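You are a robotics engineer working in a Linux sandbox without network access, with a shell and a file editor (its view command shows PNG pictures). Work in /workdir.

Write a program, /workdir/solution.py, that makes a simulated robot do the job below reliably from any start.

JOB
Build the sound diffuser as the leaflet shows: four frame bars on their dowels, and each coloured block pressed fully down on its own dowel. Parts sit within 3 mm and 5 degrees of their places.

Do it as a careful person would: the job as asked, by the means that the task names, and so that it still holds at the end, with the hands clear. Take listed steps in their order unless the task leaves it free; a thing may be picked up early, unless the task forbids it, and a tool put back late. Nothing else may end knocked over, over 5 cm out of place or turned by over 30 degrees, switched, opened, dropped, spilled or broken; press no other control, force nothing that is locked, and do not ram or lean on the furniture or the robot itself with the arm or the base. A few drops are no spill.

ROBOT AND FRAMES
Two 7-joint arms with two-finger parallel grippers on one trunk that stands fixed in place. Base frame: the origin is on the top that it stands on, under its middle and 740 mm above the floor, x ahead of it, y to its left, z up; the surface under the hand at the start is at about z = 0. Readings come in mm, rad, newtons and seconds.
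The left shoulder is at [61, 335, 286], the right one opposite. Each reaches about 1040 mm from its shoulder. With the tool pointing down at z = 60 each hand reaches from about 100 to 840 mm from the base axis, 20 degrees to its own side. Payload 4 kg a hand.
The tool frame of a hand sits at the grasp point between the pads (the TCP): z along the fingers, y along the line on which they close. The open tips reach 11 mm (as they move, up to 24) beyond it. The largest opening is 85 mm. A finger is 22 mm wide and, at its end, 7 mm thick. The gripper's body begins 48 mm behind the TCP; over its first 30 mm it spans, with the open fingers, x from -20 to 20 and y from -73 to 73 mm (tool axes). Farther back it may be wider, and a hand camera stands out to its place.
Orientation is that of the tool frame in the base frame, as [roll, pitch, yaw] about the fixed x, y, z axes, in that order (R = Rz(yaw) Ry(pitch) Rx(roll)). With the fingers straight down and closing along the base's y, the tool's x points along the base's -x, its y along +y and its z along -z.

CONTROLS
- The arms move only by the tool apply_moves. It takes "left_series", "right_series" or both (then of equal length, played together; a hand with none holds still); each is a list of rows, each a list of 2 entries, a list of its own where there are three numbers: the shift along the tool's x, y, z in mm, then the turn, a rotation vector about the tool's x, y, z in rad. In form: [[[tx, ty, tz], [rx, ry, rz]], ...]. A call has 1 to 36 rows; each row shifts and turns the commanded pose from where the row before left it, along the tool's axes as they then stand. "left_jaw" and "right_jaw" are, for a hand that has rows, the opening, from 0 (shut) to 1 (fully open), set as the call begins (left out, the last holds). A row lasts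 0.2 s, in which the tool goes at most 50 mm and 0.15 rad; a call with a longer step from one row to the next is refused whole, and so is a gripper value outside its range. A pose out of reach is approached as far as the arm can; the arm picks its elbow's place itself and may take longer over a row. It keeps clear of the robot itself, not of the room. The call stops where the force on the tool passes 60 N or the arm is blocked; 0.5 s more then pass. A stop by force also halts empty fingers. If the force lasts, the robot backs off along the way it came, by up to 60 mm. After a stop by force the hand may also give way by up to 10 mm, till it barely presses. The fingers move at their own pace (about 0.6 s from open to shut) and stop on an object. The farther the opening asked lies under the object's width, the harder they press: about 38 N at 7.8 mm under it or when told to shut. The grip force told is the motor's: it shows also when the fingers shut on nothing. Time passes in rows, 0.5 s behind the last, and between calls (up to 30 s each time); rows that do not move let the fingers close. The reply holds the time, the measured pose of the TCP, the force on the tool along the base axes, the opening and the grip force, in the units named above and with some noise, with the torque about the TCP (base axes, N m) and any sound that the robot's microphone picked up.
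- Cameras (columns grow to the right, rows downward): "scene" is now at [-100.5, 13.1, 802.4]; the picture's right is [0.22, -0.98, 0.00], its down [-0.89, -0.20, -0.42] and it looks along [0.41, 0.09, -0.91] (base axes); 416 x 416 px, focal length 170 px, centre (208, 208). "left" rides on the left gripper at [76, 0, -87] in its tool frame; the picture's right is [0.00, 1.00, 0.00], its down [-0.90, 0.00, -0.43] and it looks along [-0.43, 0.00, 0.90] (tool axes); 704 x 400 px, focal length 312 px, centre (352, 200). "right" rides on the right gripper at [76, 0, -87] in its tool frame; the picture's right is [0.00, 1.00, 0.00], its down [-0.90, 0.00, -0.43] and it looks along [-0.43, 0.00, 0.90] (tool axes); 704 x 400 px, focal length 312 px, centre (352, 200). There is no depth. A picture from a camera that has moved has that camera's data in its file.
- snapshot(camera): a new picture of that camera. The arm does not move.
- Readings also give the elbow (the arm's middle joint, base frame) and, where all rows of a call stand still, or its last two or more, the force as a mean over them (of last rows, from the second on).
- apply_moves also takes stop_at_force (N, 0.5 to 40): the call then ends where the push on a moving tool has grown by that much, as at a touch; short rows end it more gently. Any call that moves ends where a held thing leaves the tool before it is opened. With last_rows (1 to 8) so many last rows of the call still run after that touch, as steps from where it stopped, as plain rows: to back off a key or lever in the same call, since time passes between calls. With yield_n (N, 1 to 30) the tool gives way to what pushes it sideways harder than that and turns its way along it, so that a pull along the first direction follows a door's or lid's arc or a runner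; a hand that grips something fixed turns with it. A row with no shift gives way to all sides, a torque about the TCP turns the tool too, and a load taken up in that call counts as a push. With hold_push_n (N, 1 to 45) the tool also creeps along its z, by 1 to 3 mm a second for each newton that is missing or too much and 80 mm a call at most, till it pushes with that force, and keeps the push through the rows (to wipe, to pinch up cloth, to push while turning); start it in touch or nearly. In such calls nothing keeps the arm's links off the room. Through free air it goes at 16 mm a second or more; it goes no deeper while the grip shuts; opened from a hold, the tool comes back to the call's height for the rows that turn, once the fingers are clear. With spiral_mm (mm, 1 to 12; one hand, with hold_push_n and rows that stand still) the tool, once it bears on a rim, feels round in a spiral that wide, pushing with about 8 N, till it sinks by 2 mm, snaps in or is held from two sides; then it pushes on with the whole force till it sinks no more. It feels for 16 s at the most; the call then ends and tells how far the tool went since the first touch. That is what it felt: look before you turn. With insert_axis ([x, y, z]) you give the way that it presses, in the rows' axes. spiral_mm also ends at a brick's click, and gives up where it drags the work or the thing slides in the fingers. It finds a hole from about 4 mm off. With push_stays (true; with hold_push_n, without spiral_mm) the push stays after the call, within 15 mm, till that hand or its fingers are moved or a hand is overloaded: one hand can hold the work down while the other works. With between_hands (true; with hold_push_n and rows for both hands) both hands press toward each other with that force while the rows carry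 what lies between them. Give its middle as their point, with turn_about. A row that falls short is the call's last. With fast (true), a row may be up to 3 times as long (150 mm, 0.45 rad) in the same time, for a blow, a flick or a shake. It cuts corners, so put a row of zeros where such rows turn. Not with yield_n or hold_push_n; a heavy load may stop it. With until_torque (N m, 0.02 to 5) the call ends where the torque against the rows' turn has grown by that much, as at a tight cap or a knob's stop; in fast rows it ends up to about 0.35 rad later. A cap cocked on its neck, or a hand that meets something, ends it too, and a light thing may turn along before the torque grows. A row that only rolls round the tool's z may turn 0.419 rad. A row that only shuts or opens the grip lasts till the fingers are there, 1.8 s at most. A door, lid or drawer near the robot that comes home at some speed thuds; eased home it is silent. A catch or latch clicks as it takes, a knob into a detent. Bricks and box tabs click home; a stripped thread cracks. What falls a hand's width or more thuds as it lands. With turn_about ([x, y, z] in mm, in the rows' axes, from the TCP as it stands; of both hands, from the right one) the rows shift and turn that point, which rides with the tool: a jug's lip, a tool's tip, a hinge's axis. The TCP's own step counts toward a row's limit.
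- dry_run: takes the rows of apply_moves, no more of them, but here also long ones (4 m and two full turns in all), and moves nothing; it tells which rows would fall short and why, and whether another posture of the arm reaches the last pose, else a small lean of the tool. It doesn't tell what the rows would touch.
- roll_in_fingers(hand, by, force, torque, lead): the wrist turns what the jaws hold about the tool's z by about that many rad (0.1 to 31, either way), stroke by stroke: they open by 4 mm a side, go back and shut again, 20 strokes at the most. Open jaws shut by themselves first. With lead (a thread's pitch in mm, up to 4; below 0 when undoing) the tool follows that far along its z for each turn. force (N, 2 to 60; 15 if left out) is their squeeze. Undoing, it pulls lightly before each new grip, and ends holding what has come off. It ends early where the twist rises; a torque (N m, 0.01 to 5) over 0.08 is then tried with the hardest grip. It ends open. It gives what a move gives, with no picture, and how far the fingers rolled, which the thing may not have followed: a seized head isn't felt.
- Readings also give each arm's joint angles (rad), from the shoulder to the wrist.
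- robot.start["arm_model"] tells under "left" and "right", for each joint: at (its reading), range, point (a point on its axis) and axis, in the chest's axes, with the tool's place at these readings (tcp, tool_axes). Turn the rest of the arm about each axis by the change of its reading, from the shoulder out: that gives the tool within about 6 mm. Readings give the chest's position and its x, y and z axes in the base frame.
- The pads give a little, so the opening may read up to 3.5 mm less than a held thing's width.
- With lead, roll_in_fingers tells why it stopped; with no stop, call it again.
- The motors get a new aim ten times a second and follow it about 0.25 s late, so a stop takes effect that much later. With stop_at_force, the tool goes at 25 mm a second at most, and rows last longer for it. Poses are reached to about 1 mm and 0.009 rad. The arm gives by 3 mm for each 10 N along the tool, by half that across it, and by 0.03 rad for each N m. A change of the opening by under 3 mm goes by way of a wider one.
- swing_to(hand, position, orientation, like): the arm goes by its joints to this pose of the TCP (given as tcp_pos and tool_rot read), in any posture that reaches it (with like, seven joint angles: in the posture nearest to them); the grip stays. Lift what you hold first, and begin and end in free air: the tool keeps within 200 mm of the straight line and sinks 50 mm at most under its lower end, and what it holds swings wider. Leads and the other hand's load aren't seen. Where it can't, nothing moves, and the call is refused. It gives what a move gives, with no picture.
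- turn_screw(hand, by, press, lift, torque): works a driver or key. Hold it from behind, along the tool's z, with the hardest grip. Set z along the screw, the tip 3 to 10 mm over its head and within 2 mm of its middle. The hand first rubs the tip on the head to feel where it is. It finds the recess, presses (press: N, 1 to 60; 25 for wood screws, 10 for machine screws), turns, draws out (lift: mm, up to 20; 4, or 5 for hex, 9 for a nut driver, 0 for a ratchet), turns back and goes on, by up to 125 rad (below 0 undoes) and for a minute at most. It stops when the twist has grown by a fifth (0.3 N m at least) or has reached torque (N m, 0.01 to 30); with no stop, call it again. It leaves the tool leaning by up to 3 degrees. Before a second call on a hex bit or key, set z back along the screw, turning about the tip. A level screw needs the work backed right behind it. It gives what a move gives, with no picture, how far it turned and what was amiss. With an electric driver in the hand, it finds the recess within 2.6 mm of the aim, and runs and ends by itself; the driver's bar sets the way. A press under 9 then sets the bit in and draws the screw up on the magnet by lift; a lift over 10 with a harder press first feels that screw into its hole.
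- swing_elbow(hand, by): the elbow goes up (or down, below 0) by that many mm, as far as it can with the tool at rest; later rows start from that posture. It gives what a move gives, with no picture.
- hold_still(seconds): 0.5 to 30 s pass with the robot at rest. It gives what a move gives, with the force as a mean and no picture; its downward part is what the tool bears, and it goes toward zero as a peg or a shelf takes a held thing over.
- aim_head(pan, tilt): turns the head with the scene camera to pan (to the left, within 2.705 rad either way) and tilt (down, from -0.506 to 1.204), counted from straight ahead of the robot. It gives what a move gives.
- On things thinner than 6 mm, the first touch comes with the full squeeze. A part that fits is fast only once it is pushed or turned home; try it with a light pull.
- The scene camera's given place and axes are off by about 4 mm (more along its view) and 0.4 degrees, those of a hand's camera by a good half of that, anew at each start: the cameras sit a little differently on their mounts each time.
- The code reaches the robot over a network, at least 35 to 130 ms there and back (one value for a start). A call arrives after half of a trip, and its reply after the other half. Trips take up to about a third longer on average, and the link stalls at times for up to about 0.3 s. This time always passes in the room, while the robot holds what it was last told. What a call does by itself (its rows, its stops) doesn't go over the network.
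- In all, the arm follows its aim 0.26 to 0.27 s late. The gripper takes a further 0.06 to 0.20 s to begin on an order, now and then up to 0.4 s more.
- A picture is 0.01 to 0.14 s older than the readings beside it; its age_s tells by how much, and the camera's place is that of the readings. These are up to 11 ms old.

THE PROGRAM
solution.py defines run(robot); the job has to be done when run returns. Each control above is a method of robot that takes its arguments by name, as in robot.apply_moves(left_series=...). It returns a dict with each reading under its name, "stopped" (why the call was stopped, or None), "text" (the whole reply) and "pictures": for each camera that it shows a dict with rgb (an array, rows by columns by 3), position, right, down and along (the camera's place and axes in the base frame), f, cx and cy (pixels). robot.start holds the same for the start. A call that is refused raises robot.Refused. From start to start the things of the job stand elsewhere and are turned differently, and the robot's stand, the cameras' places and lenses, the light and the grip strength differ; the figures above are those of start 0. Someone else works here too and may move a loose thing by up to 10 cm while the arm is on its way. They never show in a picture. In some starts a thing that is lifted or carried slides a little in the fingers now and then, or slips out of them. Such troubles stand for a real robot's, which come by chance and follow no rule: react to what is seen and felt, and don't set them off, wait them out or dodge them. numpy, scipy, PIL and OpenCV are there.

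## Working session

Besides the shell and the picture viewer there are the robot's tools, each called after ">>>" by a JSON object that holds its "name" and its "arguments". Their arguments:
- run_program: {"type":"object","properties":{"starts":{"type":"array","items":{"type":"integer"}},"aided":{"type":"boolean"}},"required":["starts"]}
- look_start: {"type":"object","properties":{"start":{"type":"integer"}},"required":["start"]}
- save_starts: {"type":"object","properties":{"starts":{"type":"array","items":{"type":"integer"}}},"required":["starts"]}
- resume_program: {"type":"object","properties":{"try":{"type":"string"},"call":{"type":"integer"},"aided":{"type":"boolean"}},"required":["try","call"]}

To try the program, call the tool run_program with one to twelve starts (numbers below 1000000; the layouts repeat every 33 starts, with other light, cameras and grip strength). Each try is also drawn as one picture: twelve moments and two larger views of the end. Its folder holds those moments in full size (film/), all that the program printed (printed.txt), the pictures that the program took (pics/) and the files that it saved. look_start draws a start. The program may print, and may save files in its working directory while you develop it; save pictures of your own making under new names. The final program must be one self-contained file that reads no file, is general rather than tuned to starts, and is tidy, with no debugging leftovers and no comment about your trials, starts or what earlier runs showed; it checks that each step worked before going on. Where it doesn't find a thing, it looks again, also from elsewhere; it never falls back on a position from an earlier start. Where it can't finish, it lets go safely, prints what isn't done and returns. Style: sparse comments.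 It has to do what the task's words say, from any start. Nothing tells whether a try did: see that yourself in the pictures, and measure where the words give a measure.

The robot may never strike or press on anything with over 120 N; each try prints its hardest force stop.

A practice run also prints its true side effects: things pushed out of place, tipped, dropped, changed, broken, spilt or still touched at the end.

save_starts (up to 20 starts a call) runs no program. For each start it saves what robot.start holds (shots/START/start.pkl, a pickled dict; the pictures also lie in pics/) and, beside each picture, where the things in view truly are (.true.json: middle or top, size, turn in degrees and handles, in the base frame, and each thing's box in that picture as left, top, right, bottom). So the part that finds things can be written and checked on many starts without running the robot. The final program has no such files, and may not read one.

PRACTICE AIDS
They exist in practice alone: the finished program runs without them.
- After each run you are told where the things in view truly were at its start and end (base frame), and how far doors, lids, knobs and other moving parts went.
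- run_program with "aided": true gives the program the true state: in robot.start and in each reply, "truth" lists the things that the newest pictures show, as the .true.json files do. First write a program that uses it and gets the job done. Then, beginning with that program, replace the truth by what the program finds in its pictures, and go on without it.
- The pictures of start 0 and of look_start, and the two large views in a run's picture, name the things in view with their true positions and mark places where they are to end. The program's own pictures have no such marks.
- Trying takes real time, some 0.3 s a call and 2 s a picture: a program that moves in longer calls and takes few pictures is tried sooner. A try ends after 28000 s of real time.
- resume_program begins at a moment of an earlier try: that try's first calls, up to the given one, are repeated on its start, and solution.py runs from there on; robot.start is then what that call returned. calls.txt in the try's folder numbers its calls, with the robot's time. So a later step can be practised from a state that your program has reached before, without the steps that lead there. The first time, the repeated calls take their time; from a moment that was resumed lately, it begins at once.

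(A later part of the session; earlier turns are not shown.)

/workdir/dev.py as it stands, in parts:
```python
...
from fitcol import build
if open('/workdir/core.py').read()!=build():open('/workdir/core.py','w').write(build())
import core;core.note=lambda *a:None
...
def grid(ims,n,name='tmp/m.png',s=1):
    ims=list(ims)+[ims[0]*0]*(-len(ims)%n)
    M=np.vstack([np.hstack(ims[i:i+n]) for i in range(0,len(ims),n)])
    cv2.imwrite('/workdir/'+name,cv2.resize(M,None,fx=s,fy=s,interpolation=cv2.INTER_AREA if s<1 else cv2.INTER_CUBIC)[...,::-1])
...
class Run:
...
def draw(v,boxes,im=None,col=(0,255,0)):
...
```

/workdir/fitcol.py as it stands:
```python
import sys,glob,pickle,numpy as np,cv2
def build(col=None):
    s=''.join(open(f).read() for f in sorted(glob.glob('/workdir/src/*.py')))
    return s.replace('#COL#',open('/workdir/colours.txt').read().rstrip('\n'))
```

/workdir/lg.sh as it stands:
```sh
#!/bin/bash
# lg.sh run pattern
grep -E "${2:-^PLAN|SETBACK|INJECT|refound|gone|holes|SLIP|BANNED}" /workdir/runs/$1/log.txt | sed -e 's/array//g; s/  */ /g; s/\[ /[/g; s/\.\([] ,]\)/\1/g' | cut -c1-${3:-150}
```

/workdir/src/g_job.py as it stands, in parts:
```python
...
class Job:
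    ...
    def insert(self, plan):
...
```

```bash
cd /workdir && cat > tmp/v2.py <<'E'
import sys;sys.path.insert(0,'/workdir')
from dev import *
ims=[];Rs={}
for a in sys.argv[2:]:
    r,i=a.split(':');R=Rs.setdefault(r,None) or Run(r);Rs[r]=R;v=R[int(i)];im=draw(v,v.loose);im=draw(v,v.load,im,(255,0,255));cv2.putText(im,a,(5,25),0,.7,(255,255,0),2);ims.append(im)
grid(ims,2,s=float(sys.argv[1]))
E
python tmp/v2.py 1 026_start21:51 026_start21:52 026_start17:117 026_start17:116 026_start0:76 026_start0:77; grep -E "^  seated|SETBACK a" runs/026_start4/log.txt | grep -B18 SETBACK | grep -E "seated [456] "; grep "fingers met" -B1 runs/026_start21/log.txt | grep " mv " | sed 's/  */ /g' | awk '{print $3, $0}' | grep -oE "^. |\[[^]]*\] e \[[^]]*\]" | paste - - | sed -n '1,32p' | awk 'NR%4==1'
```

```text
  seated 5 [-0.01  0.36  1.8 ] 1.83 1.0 0.96 26
  seated 6 [ 0.08 -0.16  1.61] 1.67 0.94 0.82 50
  seated 4 [-0.01  0.89 12.14] 12.16 1.0 1.0 27
l 	[ 280.5 -245.3 29.9] e [ 1.2 -1.4 27.2]
l 	[ 276.7 -246.8 30.9] e [ 1.8 1.2 25.1]
l 	[ 260.3 -246.1 28.4] e [ 1.5 0.7 25.6]
l 	[ 299.8 -245.5 30.5] e [-0.7 -0.4 26.5]
r 	[ 286.1 -246.7 33.1] e [ 0.2 0.7 23.1]
l 	[ 231. -246.2 31.5] e [ 1.6 -0.5 20.1]
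l 	[ 318.4 -244.3 28.8] e [ 3.2 -2.4 28.4]
l 	[ 316.5 -244.3 30.4] e [ 1.3 -3.6 27.8]
```

View /workdir/tmp/m.png

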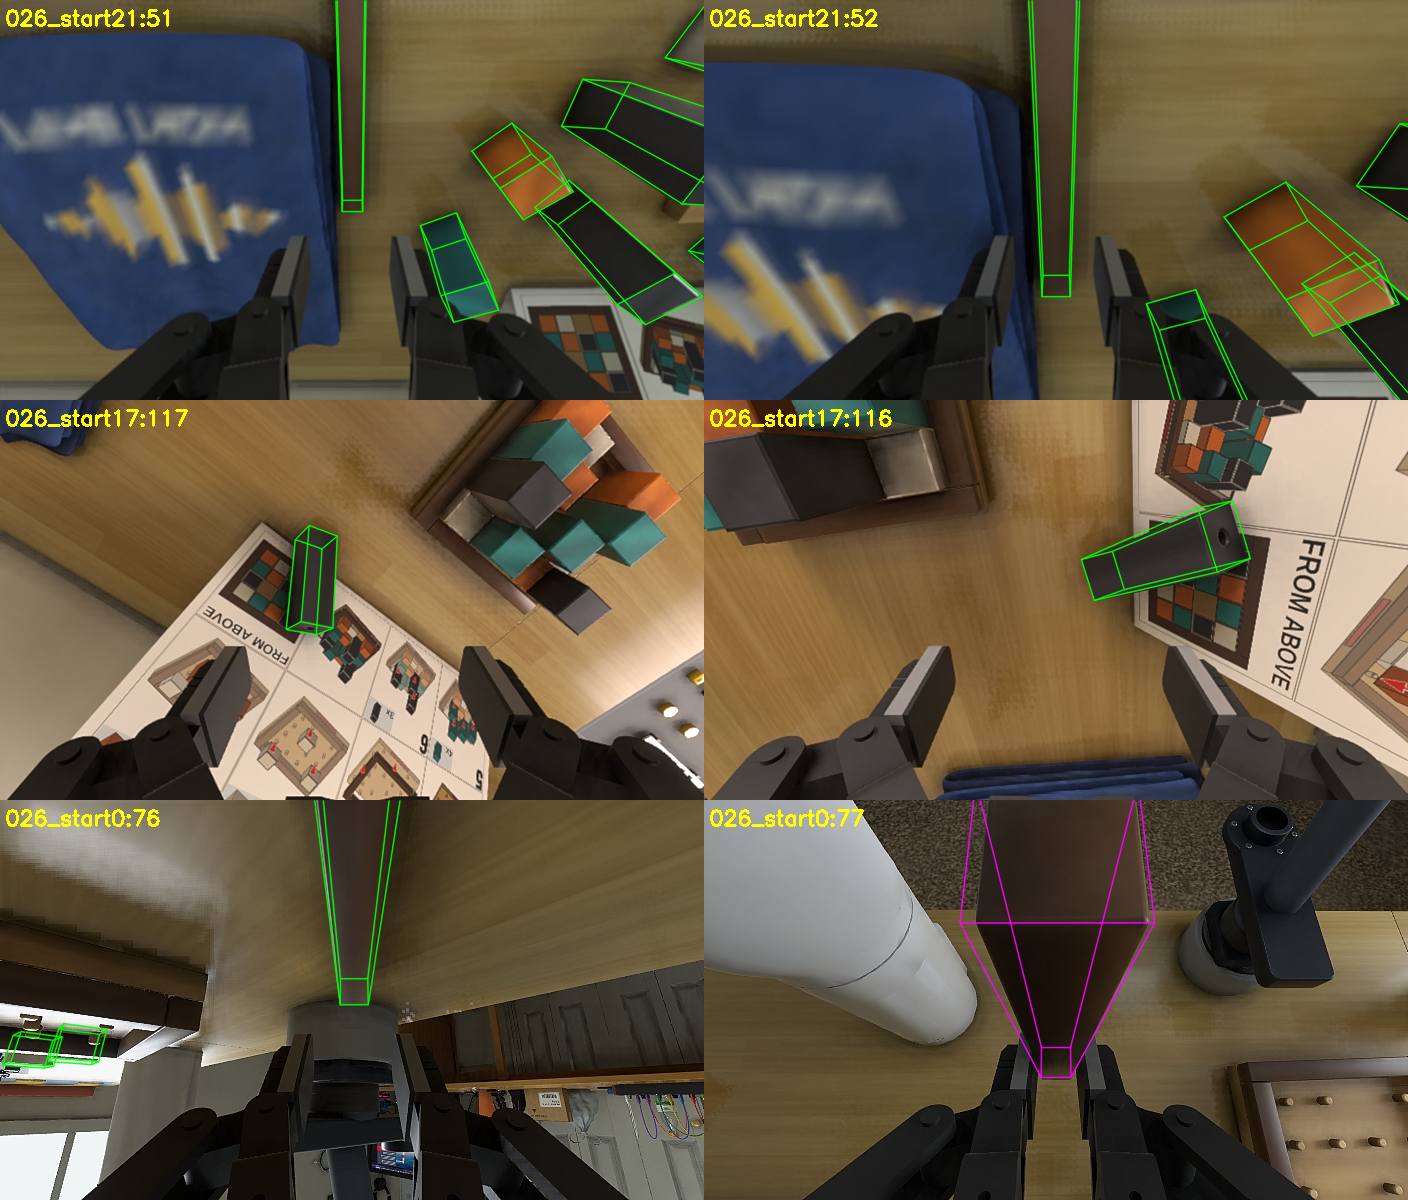

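```bash
cd /workdir && echo == 9; grep -vE "^      mv|  pic|  board|  part" runs/026_start9/log.txt | grep -A9 -E "^PLAN teal.* 12 " | sed -e 's/array//g; s/  */ /g' | cut -c1-130 | tail -14; grep "seated 12" runs/026_start9/log.txt; echo == 15; ./lg.sh 026_start15 | awk '/INJECT/{p=1} p' | grep -v "^ holes" | head -12;  ./lg.sh 026_start15 | grep -B3 -m1 "PLAN white.*" >/dev/null; ./lg.sh 026_start15 holes | head -5; echo == 0; awk '/^PLAN bar left \[ *149/{p=1} p' runs/026_start0/log.txt | sed -e 's/array//g; s/  */ /g' | cut -c1-120 | sed -n '8,16p'; awk '/^PLAN bar left \[ *277/{p=1} p' runs/026_start0/log.txt | sed -e 's/array//g; s/  */ /g' | cut -c1-120 | sed -n '2,4p'
```

```text
== 9
PLAN teal left [449. 391. 42.] 12 [345. 209. 62.] 0.6 (2.66, 0.0) (-3.14, -0.0) [ 0. 0. 36.21] 16.0 
 held [-0.23 -0.11 -0.52] [-0.07 -0.01 0.09] 1.0 1.0 
 held [ 0.1 -0.02 -0.12] [-0.02 -0.03 0.01] 1.0 1.0 
 off [ 0.54 -0.15 0.43]
 down 2.93 [2.5, 0.6, -0.1]
 press 0.54 snap [2.0, 0.9, 5.1] [0.01, 0.03, -0.04]
 RESID left teal [-0.9 -1.05 -0.93] 0 [-0.3, -0.1, 1.6]
PLAN teal right [166. 209. 42.] 14 [307. 135. 62.] 3.3 (-1.69, 0.0) (-3.14, -0.0) [ 0. 0. 44.21] 16.0 
 held [-0.31 0.32 -0.51] [-0.44 0.06 0. ] 0.98 0.98 
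 held [-0.04 0.09 0.06] [-0.13 0.05 -0.11] 0.98 0.98 
  seated 12 [0.19 0.06 1.88] 1.98 0.95 0.96 127
== 15
INJECT 7 9 [375.63 124.26 188.32]
SETBACK the white part slipped out
refound [('white', ([348, 98, 42]), ([0.02, -0.42, -0.91]), np.float64(0.89))] {'white': 1}
PLAN white right [348 98 43] 6 [375 123 37] 1.8 (-2.77, -0.28) (-1.71, 0.15) [-1.05 -0 20.33] 16.0 
SETBACK the white part did not go onto its dowel
refound [] {}
PLAN white right [373 120 267] None [214 200 18] 1.4 (2.4, 0.0) (2.36, 0.15) [-1.13 0.52 21.54] 0 
PLAN white right [212 200 18] None [463 -208 18] 0.3 (-0.8, 0.0) (1.57, -0.0) [-0 0 11.71] 16.0 
PLAN white right [148 336 18] 6 [375 123 38] 4.3 (2.77, -0.45) (-1.71, -0.45) [1.3 0 14.51] 16.0 
PLAN white right [461 -207 18] None [268 350 18] 12.3 (1.59, -0.8) (-2.36, 0.77) [2.51 0 17.05] 16.0 
SETBACK the fingers met something on the way down
refound [] {}
 holes white [-0.91 0.02 -0.02 0.42 -0.42 0.91] [0 0.04 0.04 0.04 0.01 0.04] [2.27 0 0 0 0.33 0 ]
 holes white [-0.91 0.01 -0.01 0.42 -0.42 0.91] [0 0.01 0.04 0.04 0.01 0.04] [3.34 0.7 0 0 1.1 0 ]
 holes white [-0.91 0.01 -0.01 0.41 -0.41 0.91] [0 0.01 0.01 0.04 0.01 0.04] [3.37 0.71 0.73 0 1.08 0 ]
 holes white [1 0 0 0 0 -1] [0.04 0.04 0.04 0.04 0.04 0 ] [0 0 0 0 0 1.55]
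 holes white [1 0 0 0 0 -1] [0.04 0.01 0.04 0.04 0.22 0 ] [0 0.42 0 0 0.41 2.43]
== 0
 pic 62
 part [-0.25 -1.1 0. ] 0.31 0.66
 mv 523.0 l [ 172.8 -224.7 66. ] e [-0.1 0.7 1. ] [ 3. -0. -6.] F [0.4, -0.2, -0.4] w 33.6 q3 0.04 
 mv 525.1 l [ 171.7 -225.8 29.2] e [0.5 0.1 1.1] [ 3. -0. -6.] F [0.1, 0.0, 0.4] w 33.6 q3 0.01 
 mv 527.0 l [ 171.7 -225.8 29.2] e [0.5 0.2 1. ] [ 3. -0. -6.] F [0.3, -0.5, 1.3] w 18.4 q3 0.01 
 mv 528.8 l [ 171.7 -225.8 172.2] e [ 3.1 -0.7 2.5] [ 3. -19. 13.] F [4.2, -0.4, -2.2] w 18.7 q3 0.13 
 mv 535.4 l [305. 46.3 172.2] e [-0.1 -0.1 1.8] [ 7. -0. -0.] F [-0.8, 0.1, -0.3] w 18.3 q3 -0.26 
 pic 63
 held [-6.75 2.39 -0.64] [-0.05 15.31 -0.27] 0.61 0.69 SLIP
 mv 569.9 l [ 153.4 -168.4 167.1] e [-1.2 0.5 1.1] [1. 2. 0.] F [1.5, 0.6, -0.5] w 18.3 q3 -0.46 
 pic 67
 held [ 0.04 0.08 27.83] [0.01 0. 0.02] 0.0 1.0 SLIP
```

```bash
cd /workdir && wc -l src/* && cat src/a_geom.py && cat mk.py ed.py
```

```text
  217 src/a_geom.py
  125 src/b_view.py
  169 src/c_find.py
  239 src/d_scene.py
  301 src/e_plan.py
  165 src/f_rig.py
  629 src/g_job.py
 1845 total
"""Builds the sound diffuser tile: frame bars first, then the blocks from the shortest to the tallest."""
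import copy
import functools
import itertools
import math

import cv2
import numpy as np
from scipy import ndimage
from scipy.spatial.transform import Rotation

PI = math.pi
HANDS = ("left", "right")

# The kit, in mm. PATTERN is the leaflet's view from above, with the board's label at the bottom.
PATTERN = (("black", "orange", "teal", "white"),
           ("white", "teal", None, "black"),
           ("teal", "black", "orange", "teal"),
           ("orange", None, "white", "orange"))
SIZE = {"bar": (168, 18, 18), "white": (36, 36, 35), "orange": (36, 36, 60), "teal": (36, 36, 85),
        "black": (36, 36, 110), "board": (187, 187, 20)}
STEPS = ("bar", "white", "orange", "teal", "black")
PITCH = 37.4
BAR_PLACE = (-9.1, 84.3)
BAR_HOLES = (-54.7, 54.7)
BOARD_TOP, DOWEL_TOP, DOWEL_RADIUS = 20.0, 30.0, 3.4
BLOCK_CHAMFER, BEVEL = 1.5, 0.5

# The robot, in mm.
SHOULDER = {"left": np.array([60.0, 330.0, 286.0]), "right": np.array([60.0, -330.0, 286.0])}
UPPER_ARM, FOREARM, WRIST = 420.8, 314.4, 309.5
CAMERA_PLACE = {"left": (75.8, 0.0, -86.6), "right": (75.7, 0.0, -88.4)}
CAMERA_TILT = 0.4449


def pose(at=(0, 0, 0), turn=(0, 0, 0)):
    T = np.eye(4)
    T[:3, :3] = Rotation.from_rotvec(turn).as_matrix()
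    T[:3, 3] = at
    return T


def flat(x, y, z, yaw):
    return pose((x, y, z), (0, 0, yaw))


def raised(T, by):
    return pose((0, 0, by)) @ T


def inv(T):
    out = np.eye(4)
    out[:3, :3] = T[:3, :3].T
    out[:3, 3] = -T[:3, :3].T @ T[:3, 3]
    return out


def carry(T, points):
    return np.asarray(points, float) @ T[:3, :3].T + T[:3, 3]


def yaw_of(T):
    return math.atan2(T[1, 0], T[0, 0])


def wrap(angle, period=2 * PI):
    return (angle + period / 2) % period - period / 2


def gap(A, B):
    return float(np.linalg.norm(A[:3, 3] - B[:3, 3]))


def angle(A, B):
    return float(Rotation.from_matrix(A[:3, :3].T @ B[:3, :3]).magnitude())


CORNERS = np.array(list(itertools.product((-1.0, 1.0), repeat=3)))


class Box:
    """A box with its middle and axes at T. A part's holes open toward its -z."""

    def __init__(self, T, size, kind=None):
        self.T, self.size, self.kind = T, np.array(size, float), kind

    def at(self, T):
        return Box(T, self.size, self.kind)

    @property
    def middle(self):
        return self.T[:3, 3]

    @property
    def top(self):
        return float(self.corners()[:, 2].max())

    @property
    def bottom(self):
        return float(self.corners()[:, 2].min())

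    def corners(self, grow=0.0):
        return carry(self.T, CORNERS * (self.size / 2 + grow))

    def distance(self, points):
        q = np.abs(carry(inv(self.T), points)) - self.size / 2
        return np.linalg.norm(np.maximum(q, 0), axis=-1) + np.minimum(q.max(-1), 0)

    def hides(self, eye, points, grow=0.0):
        back = inv(self.T)
        origin = carry(back, eye)
        ray = carry(back, points) - origin + 1e-9
        a, b = (-self.size / 2 - grow - origin) / ray, (self.size / 2 + grow - origin) / ray
        enter, leave = np.minimum(a, b).max(-1), np.maximum(a, b).min(-1)
        return (enter < leave) & (enter < 1) & (leave > 0)

    def surface(self, step, centred=False):
        """The corners or the centres of a grid's cells on the faces, and normals as long as each point's area."""
        points, normals = [], []
        for axis, sign in itertools.product(range(3), (-1, 1)):
            lines = [np.linspace(-s / 2, s / 2, math.ceil(s / step) + 1) for s in self.size]
            lines = [(line[1:] + line[:-1]) / 2 if centred else line for line in lines]
            lines[axis] = [sign * self.size[axis] / 2]
            face = np.stack(np.meshgrid(*lines), -1).reshape(-1, 3)
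            area = self.size.prod() / self.size[axis] / len(face)
            points.append(carry(self.T, face))
            normals.append(np.tile(sign * area * self.T[:3, axis], (len(face), 1)))
        return np.vstack(points), np.vstack(normals)

    def edges(self, eye, step):
        """Points on the edges that face the eye, their directions, and which lie on the outline."""
        half, local = self.size / 2, carry(inv(self.T), eye)
        near = np.linalg.norm(local) < 200
        points, tangents, outline = [], [], []
        for (axis, i, j), si, sj in itertools.product(((0, 1, 2), (1, 0, 2), (2, 0, 1)), (-1, 1), (-1, 1)):
            faces = (si * local[i] > half[i], sj * local[j] > half[j])
            cut = BLOCK_CHAMFER * (j == 2 and sj > 0) if self.kind in STEPS[1:] else BEVEL
            slope = si * local[i] + sj * local[j] > half[i] + half[j] - cut
            if all(faces):
                insets = [(0, cut), (cut, 0)] if near and cut > 1 else [(cut / 2, cut / 2)]
            else:
                insets = [(0, cut) if faces[0] != slope else (cut, 0)] * any(faces)
            along = np.linspace(-half[axis] + 3, half[axis] - 3, max(3, round(self.size[axis] / step)))
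            for di, dj in insets:
                line = np.zeros((len(along), 3))
                line[:, axis], line[:, i], line[:, j] = along, si * (half[i] - di), sj * (half[j] - dj)
                points.append(line)
                tangents.append(np.tile(self.T[:3, axis], (len(along), 1)))
                outline.append(np.full(len(along), not all(faces)))
        return carry(self.T, np.vstack(points)), np.vstack(tangents), np.concatenate(outline)


def span(x, y, z):
    return Box(pose([np.mean(r) for r in (x, y, z)]), [abs(r[1] - r[0]) for r in (x, y, z)])


def strut(a, b, width, thickness):
    """A box from a to b whose width lies level or, for a strut in the plane x = 0, along x."""
    a, b = np.asarray(a, float), np.asarray(b, float)
    z = (b - a) / np.linalg.norm(b - a)
    x = np.array([1.0, 0, 0]) if abs(z[0]) < 1e-6 else np.array([-z[1], z[0], 0]) / math.hypot(z[0], z[1])
    T = pose((a + b) / 2)
    T[:3, :3] = np.column_stack([x, np.cross(z, x), z])
    return Box(T, (width, thickness, np.linalg.norm(b - a)))


def tip_reach(width):
    """How far the fingertips lie beyond the TCP at this opening."""
    return math.sqrt(57.0 ** 2 - (width / 2 - 5.5) ** 2) - 32.9


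def fingers(width):
    """The fingers and their links, in the tool frame."""
    y, tip = width / 2, tip_reach(width)
    out = []
    for s in (-1, 1):
        out += [span((-11, 11), (s * y, s * (y + 7.5)), (tip - 38, tip)),
                span((-11, 11), (s * (y + 7), s * (y + 14)), (tip - 40, tip - 6)),
                strut((0, s * (y + 7), tip - 38), (0, s * 13, -88), 39, 13),
                strut((0, s * (y + 5), tip - 43), (0, s * (y + 30), tip - 50), 27, 11),
                strut((0, s * (y + 26), tip - 45), (0, s * (56 + 0.14 * width), tip - 102), 27, 13)]
    return out


HAND_BODY = (span((-20, 20), (-40, 40), (-80, -48)), span((-38, 38), (-40, 40), (-330, -78)),
             span((-57, -35), (-20, 20), (-126, -79)), span((35, 96), (-23, 23), (-120, -76)))
HEAD_POLE = span((-75, 42), (-45, 45), (0, 190))
COLUMNS = [Box(flat(*SHOULDER[hand][:2], 170, turn), (62, 62, 340)) for hand in HANDS for turn in (0, PI / 4)]


def kit_places():
    """Each part's place on the board, in the order of the leaflet's steps."""
    places = [Box(flat(0, 0, 0, k * PI / 2) @ flat(*BAR_PLACE, BOARD_TOP + 9, 0), SIZE["bar"], "bar")
              for k in range(4)]
    for kind, (row, col) in itertools.product(STEPS, np.ndindex(4, 4)):
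        if PATTERN[row][col] == kind:
            T = flat((col - 1.5) * PITCH, (1.5 - row) * PITCH, BOARD_TOP + SIZE[kind][2] / 2, 0)
            places.append(Box(T, SIZE[kind], kind))
    return places


def holes(part):
    offsets = BAR_HOLES if part.kind == "bar" else (0.0,)
    return carry(part.T, [(x, 0, -part.size[2] / 2) for x in offsets])


PLACES = kit_places()
PLATE = Box(flat(0, 0, BOARD_TOP / 2, 0), SIZE["board"], "board")

TABLE = span((-2000, 2000), (-2000, 2000), (-200, 0))
STANCES = [pose(turn=turn) for turn in ((0, 0, 0), (0, PI / 2, 0), (0, -PI / 2, 0), (PI / 2, 0, 0), (-PI / 2, 0, 0),
                                        (PI, 0, 0))]


def standing(kind, stance, x, y, yaw):
    height = abs(stance[2, :3]) @ SIZE[kind]
    return Box(flat(x, y, height / 2, yaw) @ stance, SIZE[kind], kind)
import sys,re
from fitcol import build
s=build();a=[x for x in sys.argv[1:] if x!='final']+['0','0','0']
if 'final' in sys.argv: s=''.join(l for l in s.splitlines(True) if not l.rstrip().endswith('#D'))
else: s+=open('/workdir/dbg.txt').read().replace('DROP_RATE',a[0]).replace('DROP_MAX',a[1]).replace('DROP_SEED',a[2])
open('/workdir/solution.py','w').write(s)
compile(s,'solution.py','exec');print(len(s.splitlines()),'lines')
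def sub(f,a,b):
    f='/workdir/src/'+f
    s=open(f).read();assert s.count(a)==1,(f,a,s.count(a));open(f,'w').write(s.replace(a,b))
def between(f,a,b,new):
    f='/workdir/src/'+f
    s=open(f).read();assert s.count(a)==1,(f,a,s.count(a));i=s.index(a);j=s.index(b,i+1) if b else len(s);open(f,'w').write(s[:i]+new+s[j:])
def add(f,t): open('/workdir/src/'+f,'a').write(t)
```

```bash
cd /workdir && cat src/b_view.py
```

```text
# Colours as (log G, log G/B, log R/G) relative to the table's: mean, spreads, correlations (12, 13, 23).
COLOURS = {
#COL#
}
OTHER_COLOUR = 0.02


def log_colour(rgb):
    r, g, b = np.moveaxis(np.log(cv2.GaussianBlur(rgb, (0, 0), 0.7).astype(np.float32) + 4), -1, 0)
    return np.stack([g, g - b, r - g], -1)


def colour_odds(rgb, table):
    """For each colour class, how likely each pixel belongs to it."""
    colour, density = log_colour(rgb) - table, {}
    for name, (mean, spread, (ab, ac, bc)) in COLOURS.items():
        cov = np.outer(spread, spread) * np.array([[1, ab, ac], [ab, 1, bc], [ac, bc, 1]])
        off = cv2.transform(colour - np.float32(mean), np.linalg.inv(np.linalg.cholesky(cov)))
        off[..., 2] *= (rgb[..., 0] < 248) | (off[..., 2] > 0)
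        d2 = cv2.transform(off * off, np.ones((1, 3)))
        density[name] = np.float32(0.07 / math.sqrt(np.linalg.det(cov))) * cv2.pow(1 + d2 / 7, -5)
    density["white"] += np.float32(20) * ((rgb[..., 1] > 240) & (rgb[..., 2] > 205))
    total = sum(density.values()) + OTHER_COLOUR
    return {name: d / total for name, d in density.items()}


def sample(image, pixels, outside=0):
    """The image at (column, row) positions, counted from the picture's corner."""
    shape = pixels.shape[:-1]
    grid = (pixels.reshape(-1, 2) - 0.5).astype(np.float32)
    count = len(grid)
    grid = np.vstack([grid, np.zeros((512 - count % 512, 2), np.float32)]).reshape(-1, 512, 2)
    out = cv2.remap(image, grid, None, cv2.INTER_LINEAR, borderValue=outside)
    return out.reshape(-1, *image.shape[2:])[:count].reshape(shape + image.shape[2:])


class Camera:
    """What has been learnt about a hand camera: how it sits on its mount and how it renders the table."""

    def __init__(self, hand):
        self.error = np.eye(4)
        self.table = None
        self.mount = pose(CAMERA_PLACE[hand], (0, -CAMERA_TILT, 0)) @ pose(turn=(0, 0, PI / 2))


class View:
    """A hand camera's picture, with the robot's own parts masked out."""

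    def __init__(self, picture, camera, width, links):
        self.camera = camera
        self.rgb = np.ascontiguousarray(picture["rgb"])
        self.image = self.rgb.astype(np.float32)
        self.f, self.centre = picture["f"], np.array([picture["cx"], picture["cy"]])
        self.given = pose(picture["position"])
        self.given[:3, :3] = Rotation.from_matrix(
            np.column_stack([picture[k] for k in ("right", "down", "along")])).as_matrix()
        self.tool = self.given @ inv(camera.mount)
        grippers = [finger.at(self.tool @ finger.T) for finger in fingers(width)]
        self.clear = (1 - self.cover(links, 4)) * (1 - self.cover(grippers, 2.5))
        self._odds = None

    @property
    def T(self):
        return self.given @ self.camera.error

    @property
    def eye(self):
        return self.T[:3, 3]

    @property
    def odds(self):
        if self._odds is None:
            self._odds = colour_odds(self.rgb, self.camera.table)
        return self._odds

    def project(self, points, T=None):
        q = carry(inv(self.T if T is None else T), points)
        return q[..., :2] / np.maximum(q[..., 2:], 1.0) * self.f + self.centre

    def shows(self, points, blockers=()):
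        """Which points lie in the picture, hidden neither by the robot nor by the blockers."""
        pixels = self.project(points)
        seen = (sample(self.clear, pixels) > 0.99) & (abs(pixels - self.centre) < self.centre - 4).all(-1)
        for box in blockers:
            if seen.any():
                seen[seen] = ~box.hides(self.eye, points[seen], 1.5)
        return seen

    def cover(self, boxes, grow=0.0):
        mask = np.zeros(self.rgb.shape[:2], np.float32)
        for box in boxes:
            points = Box(box.T, box.size + 2 * grow).surface(60)[0]
            points = points[carry(inv(self.T), points)[:, 2] > 12]
            if len(points) > 2:
                hull = cv2.convexHull(np.round((self.project(points) - 0.5) * 4).astype(np.int32))
                cv2.fillConvexPoly(mask, hull, 1.0, cv2.LINE_8, 2)
        return mask


def table_colour(views):
    points = np.stack(np.meshgrid(np.arange(90, 480, 6.0), np.arange(-260, 460, 6.0), [0.0]), -1).reshape(-1, 3)
    colours = []
    for view in views:
        pixels = view.project(points)
        colours.append(sample(log_colour(view.rgb), pixels)[sample(view.clear, pixels) > 0.99])
    colours = np.vstack(colours)
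    middle = np.median(colours, 0)
    return np.median(colours[np.abs(colours - middle) @ (0, 1, 3) < 0.3], 0).astype(np.float32)


def arm_links(model, reading):
    """Boxes round the links of both arms, from their joint readings."""
    links = [HEAD_POLE]
    for hand in HANDS:
        arm, T, joints = model[hand], pose(reading["chest position"]), []
        for at, point, axis, q in zip(arm["at"], arm["point"], arm["axis"], reading[hand + "_joint angles"]):
            joints.append(carry(T, point))
            T = T @ pose(point) @ pose(turn=np.multiply(axis, q - at)) @ pose(np.negative(point))
        foot = joints[0] * (1, 1, 0)
        for turn in (0, PI / 4):
            links.append(Box(flat(*foot[:2], 170, turn), (78, 78, 340)))
        links.append(strut(joints[1], joints[3], 110, 100))
    return links
```

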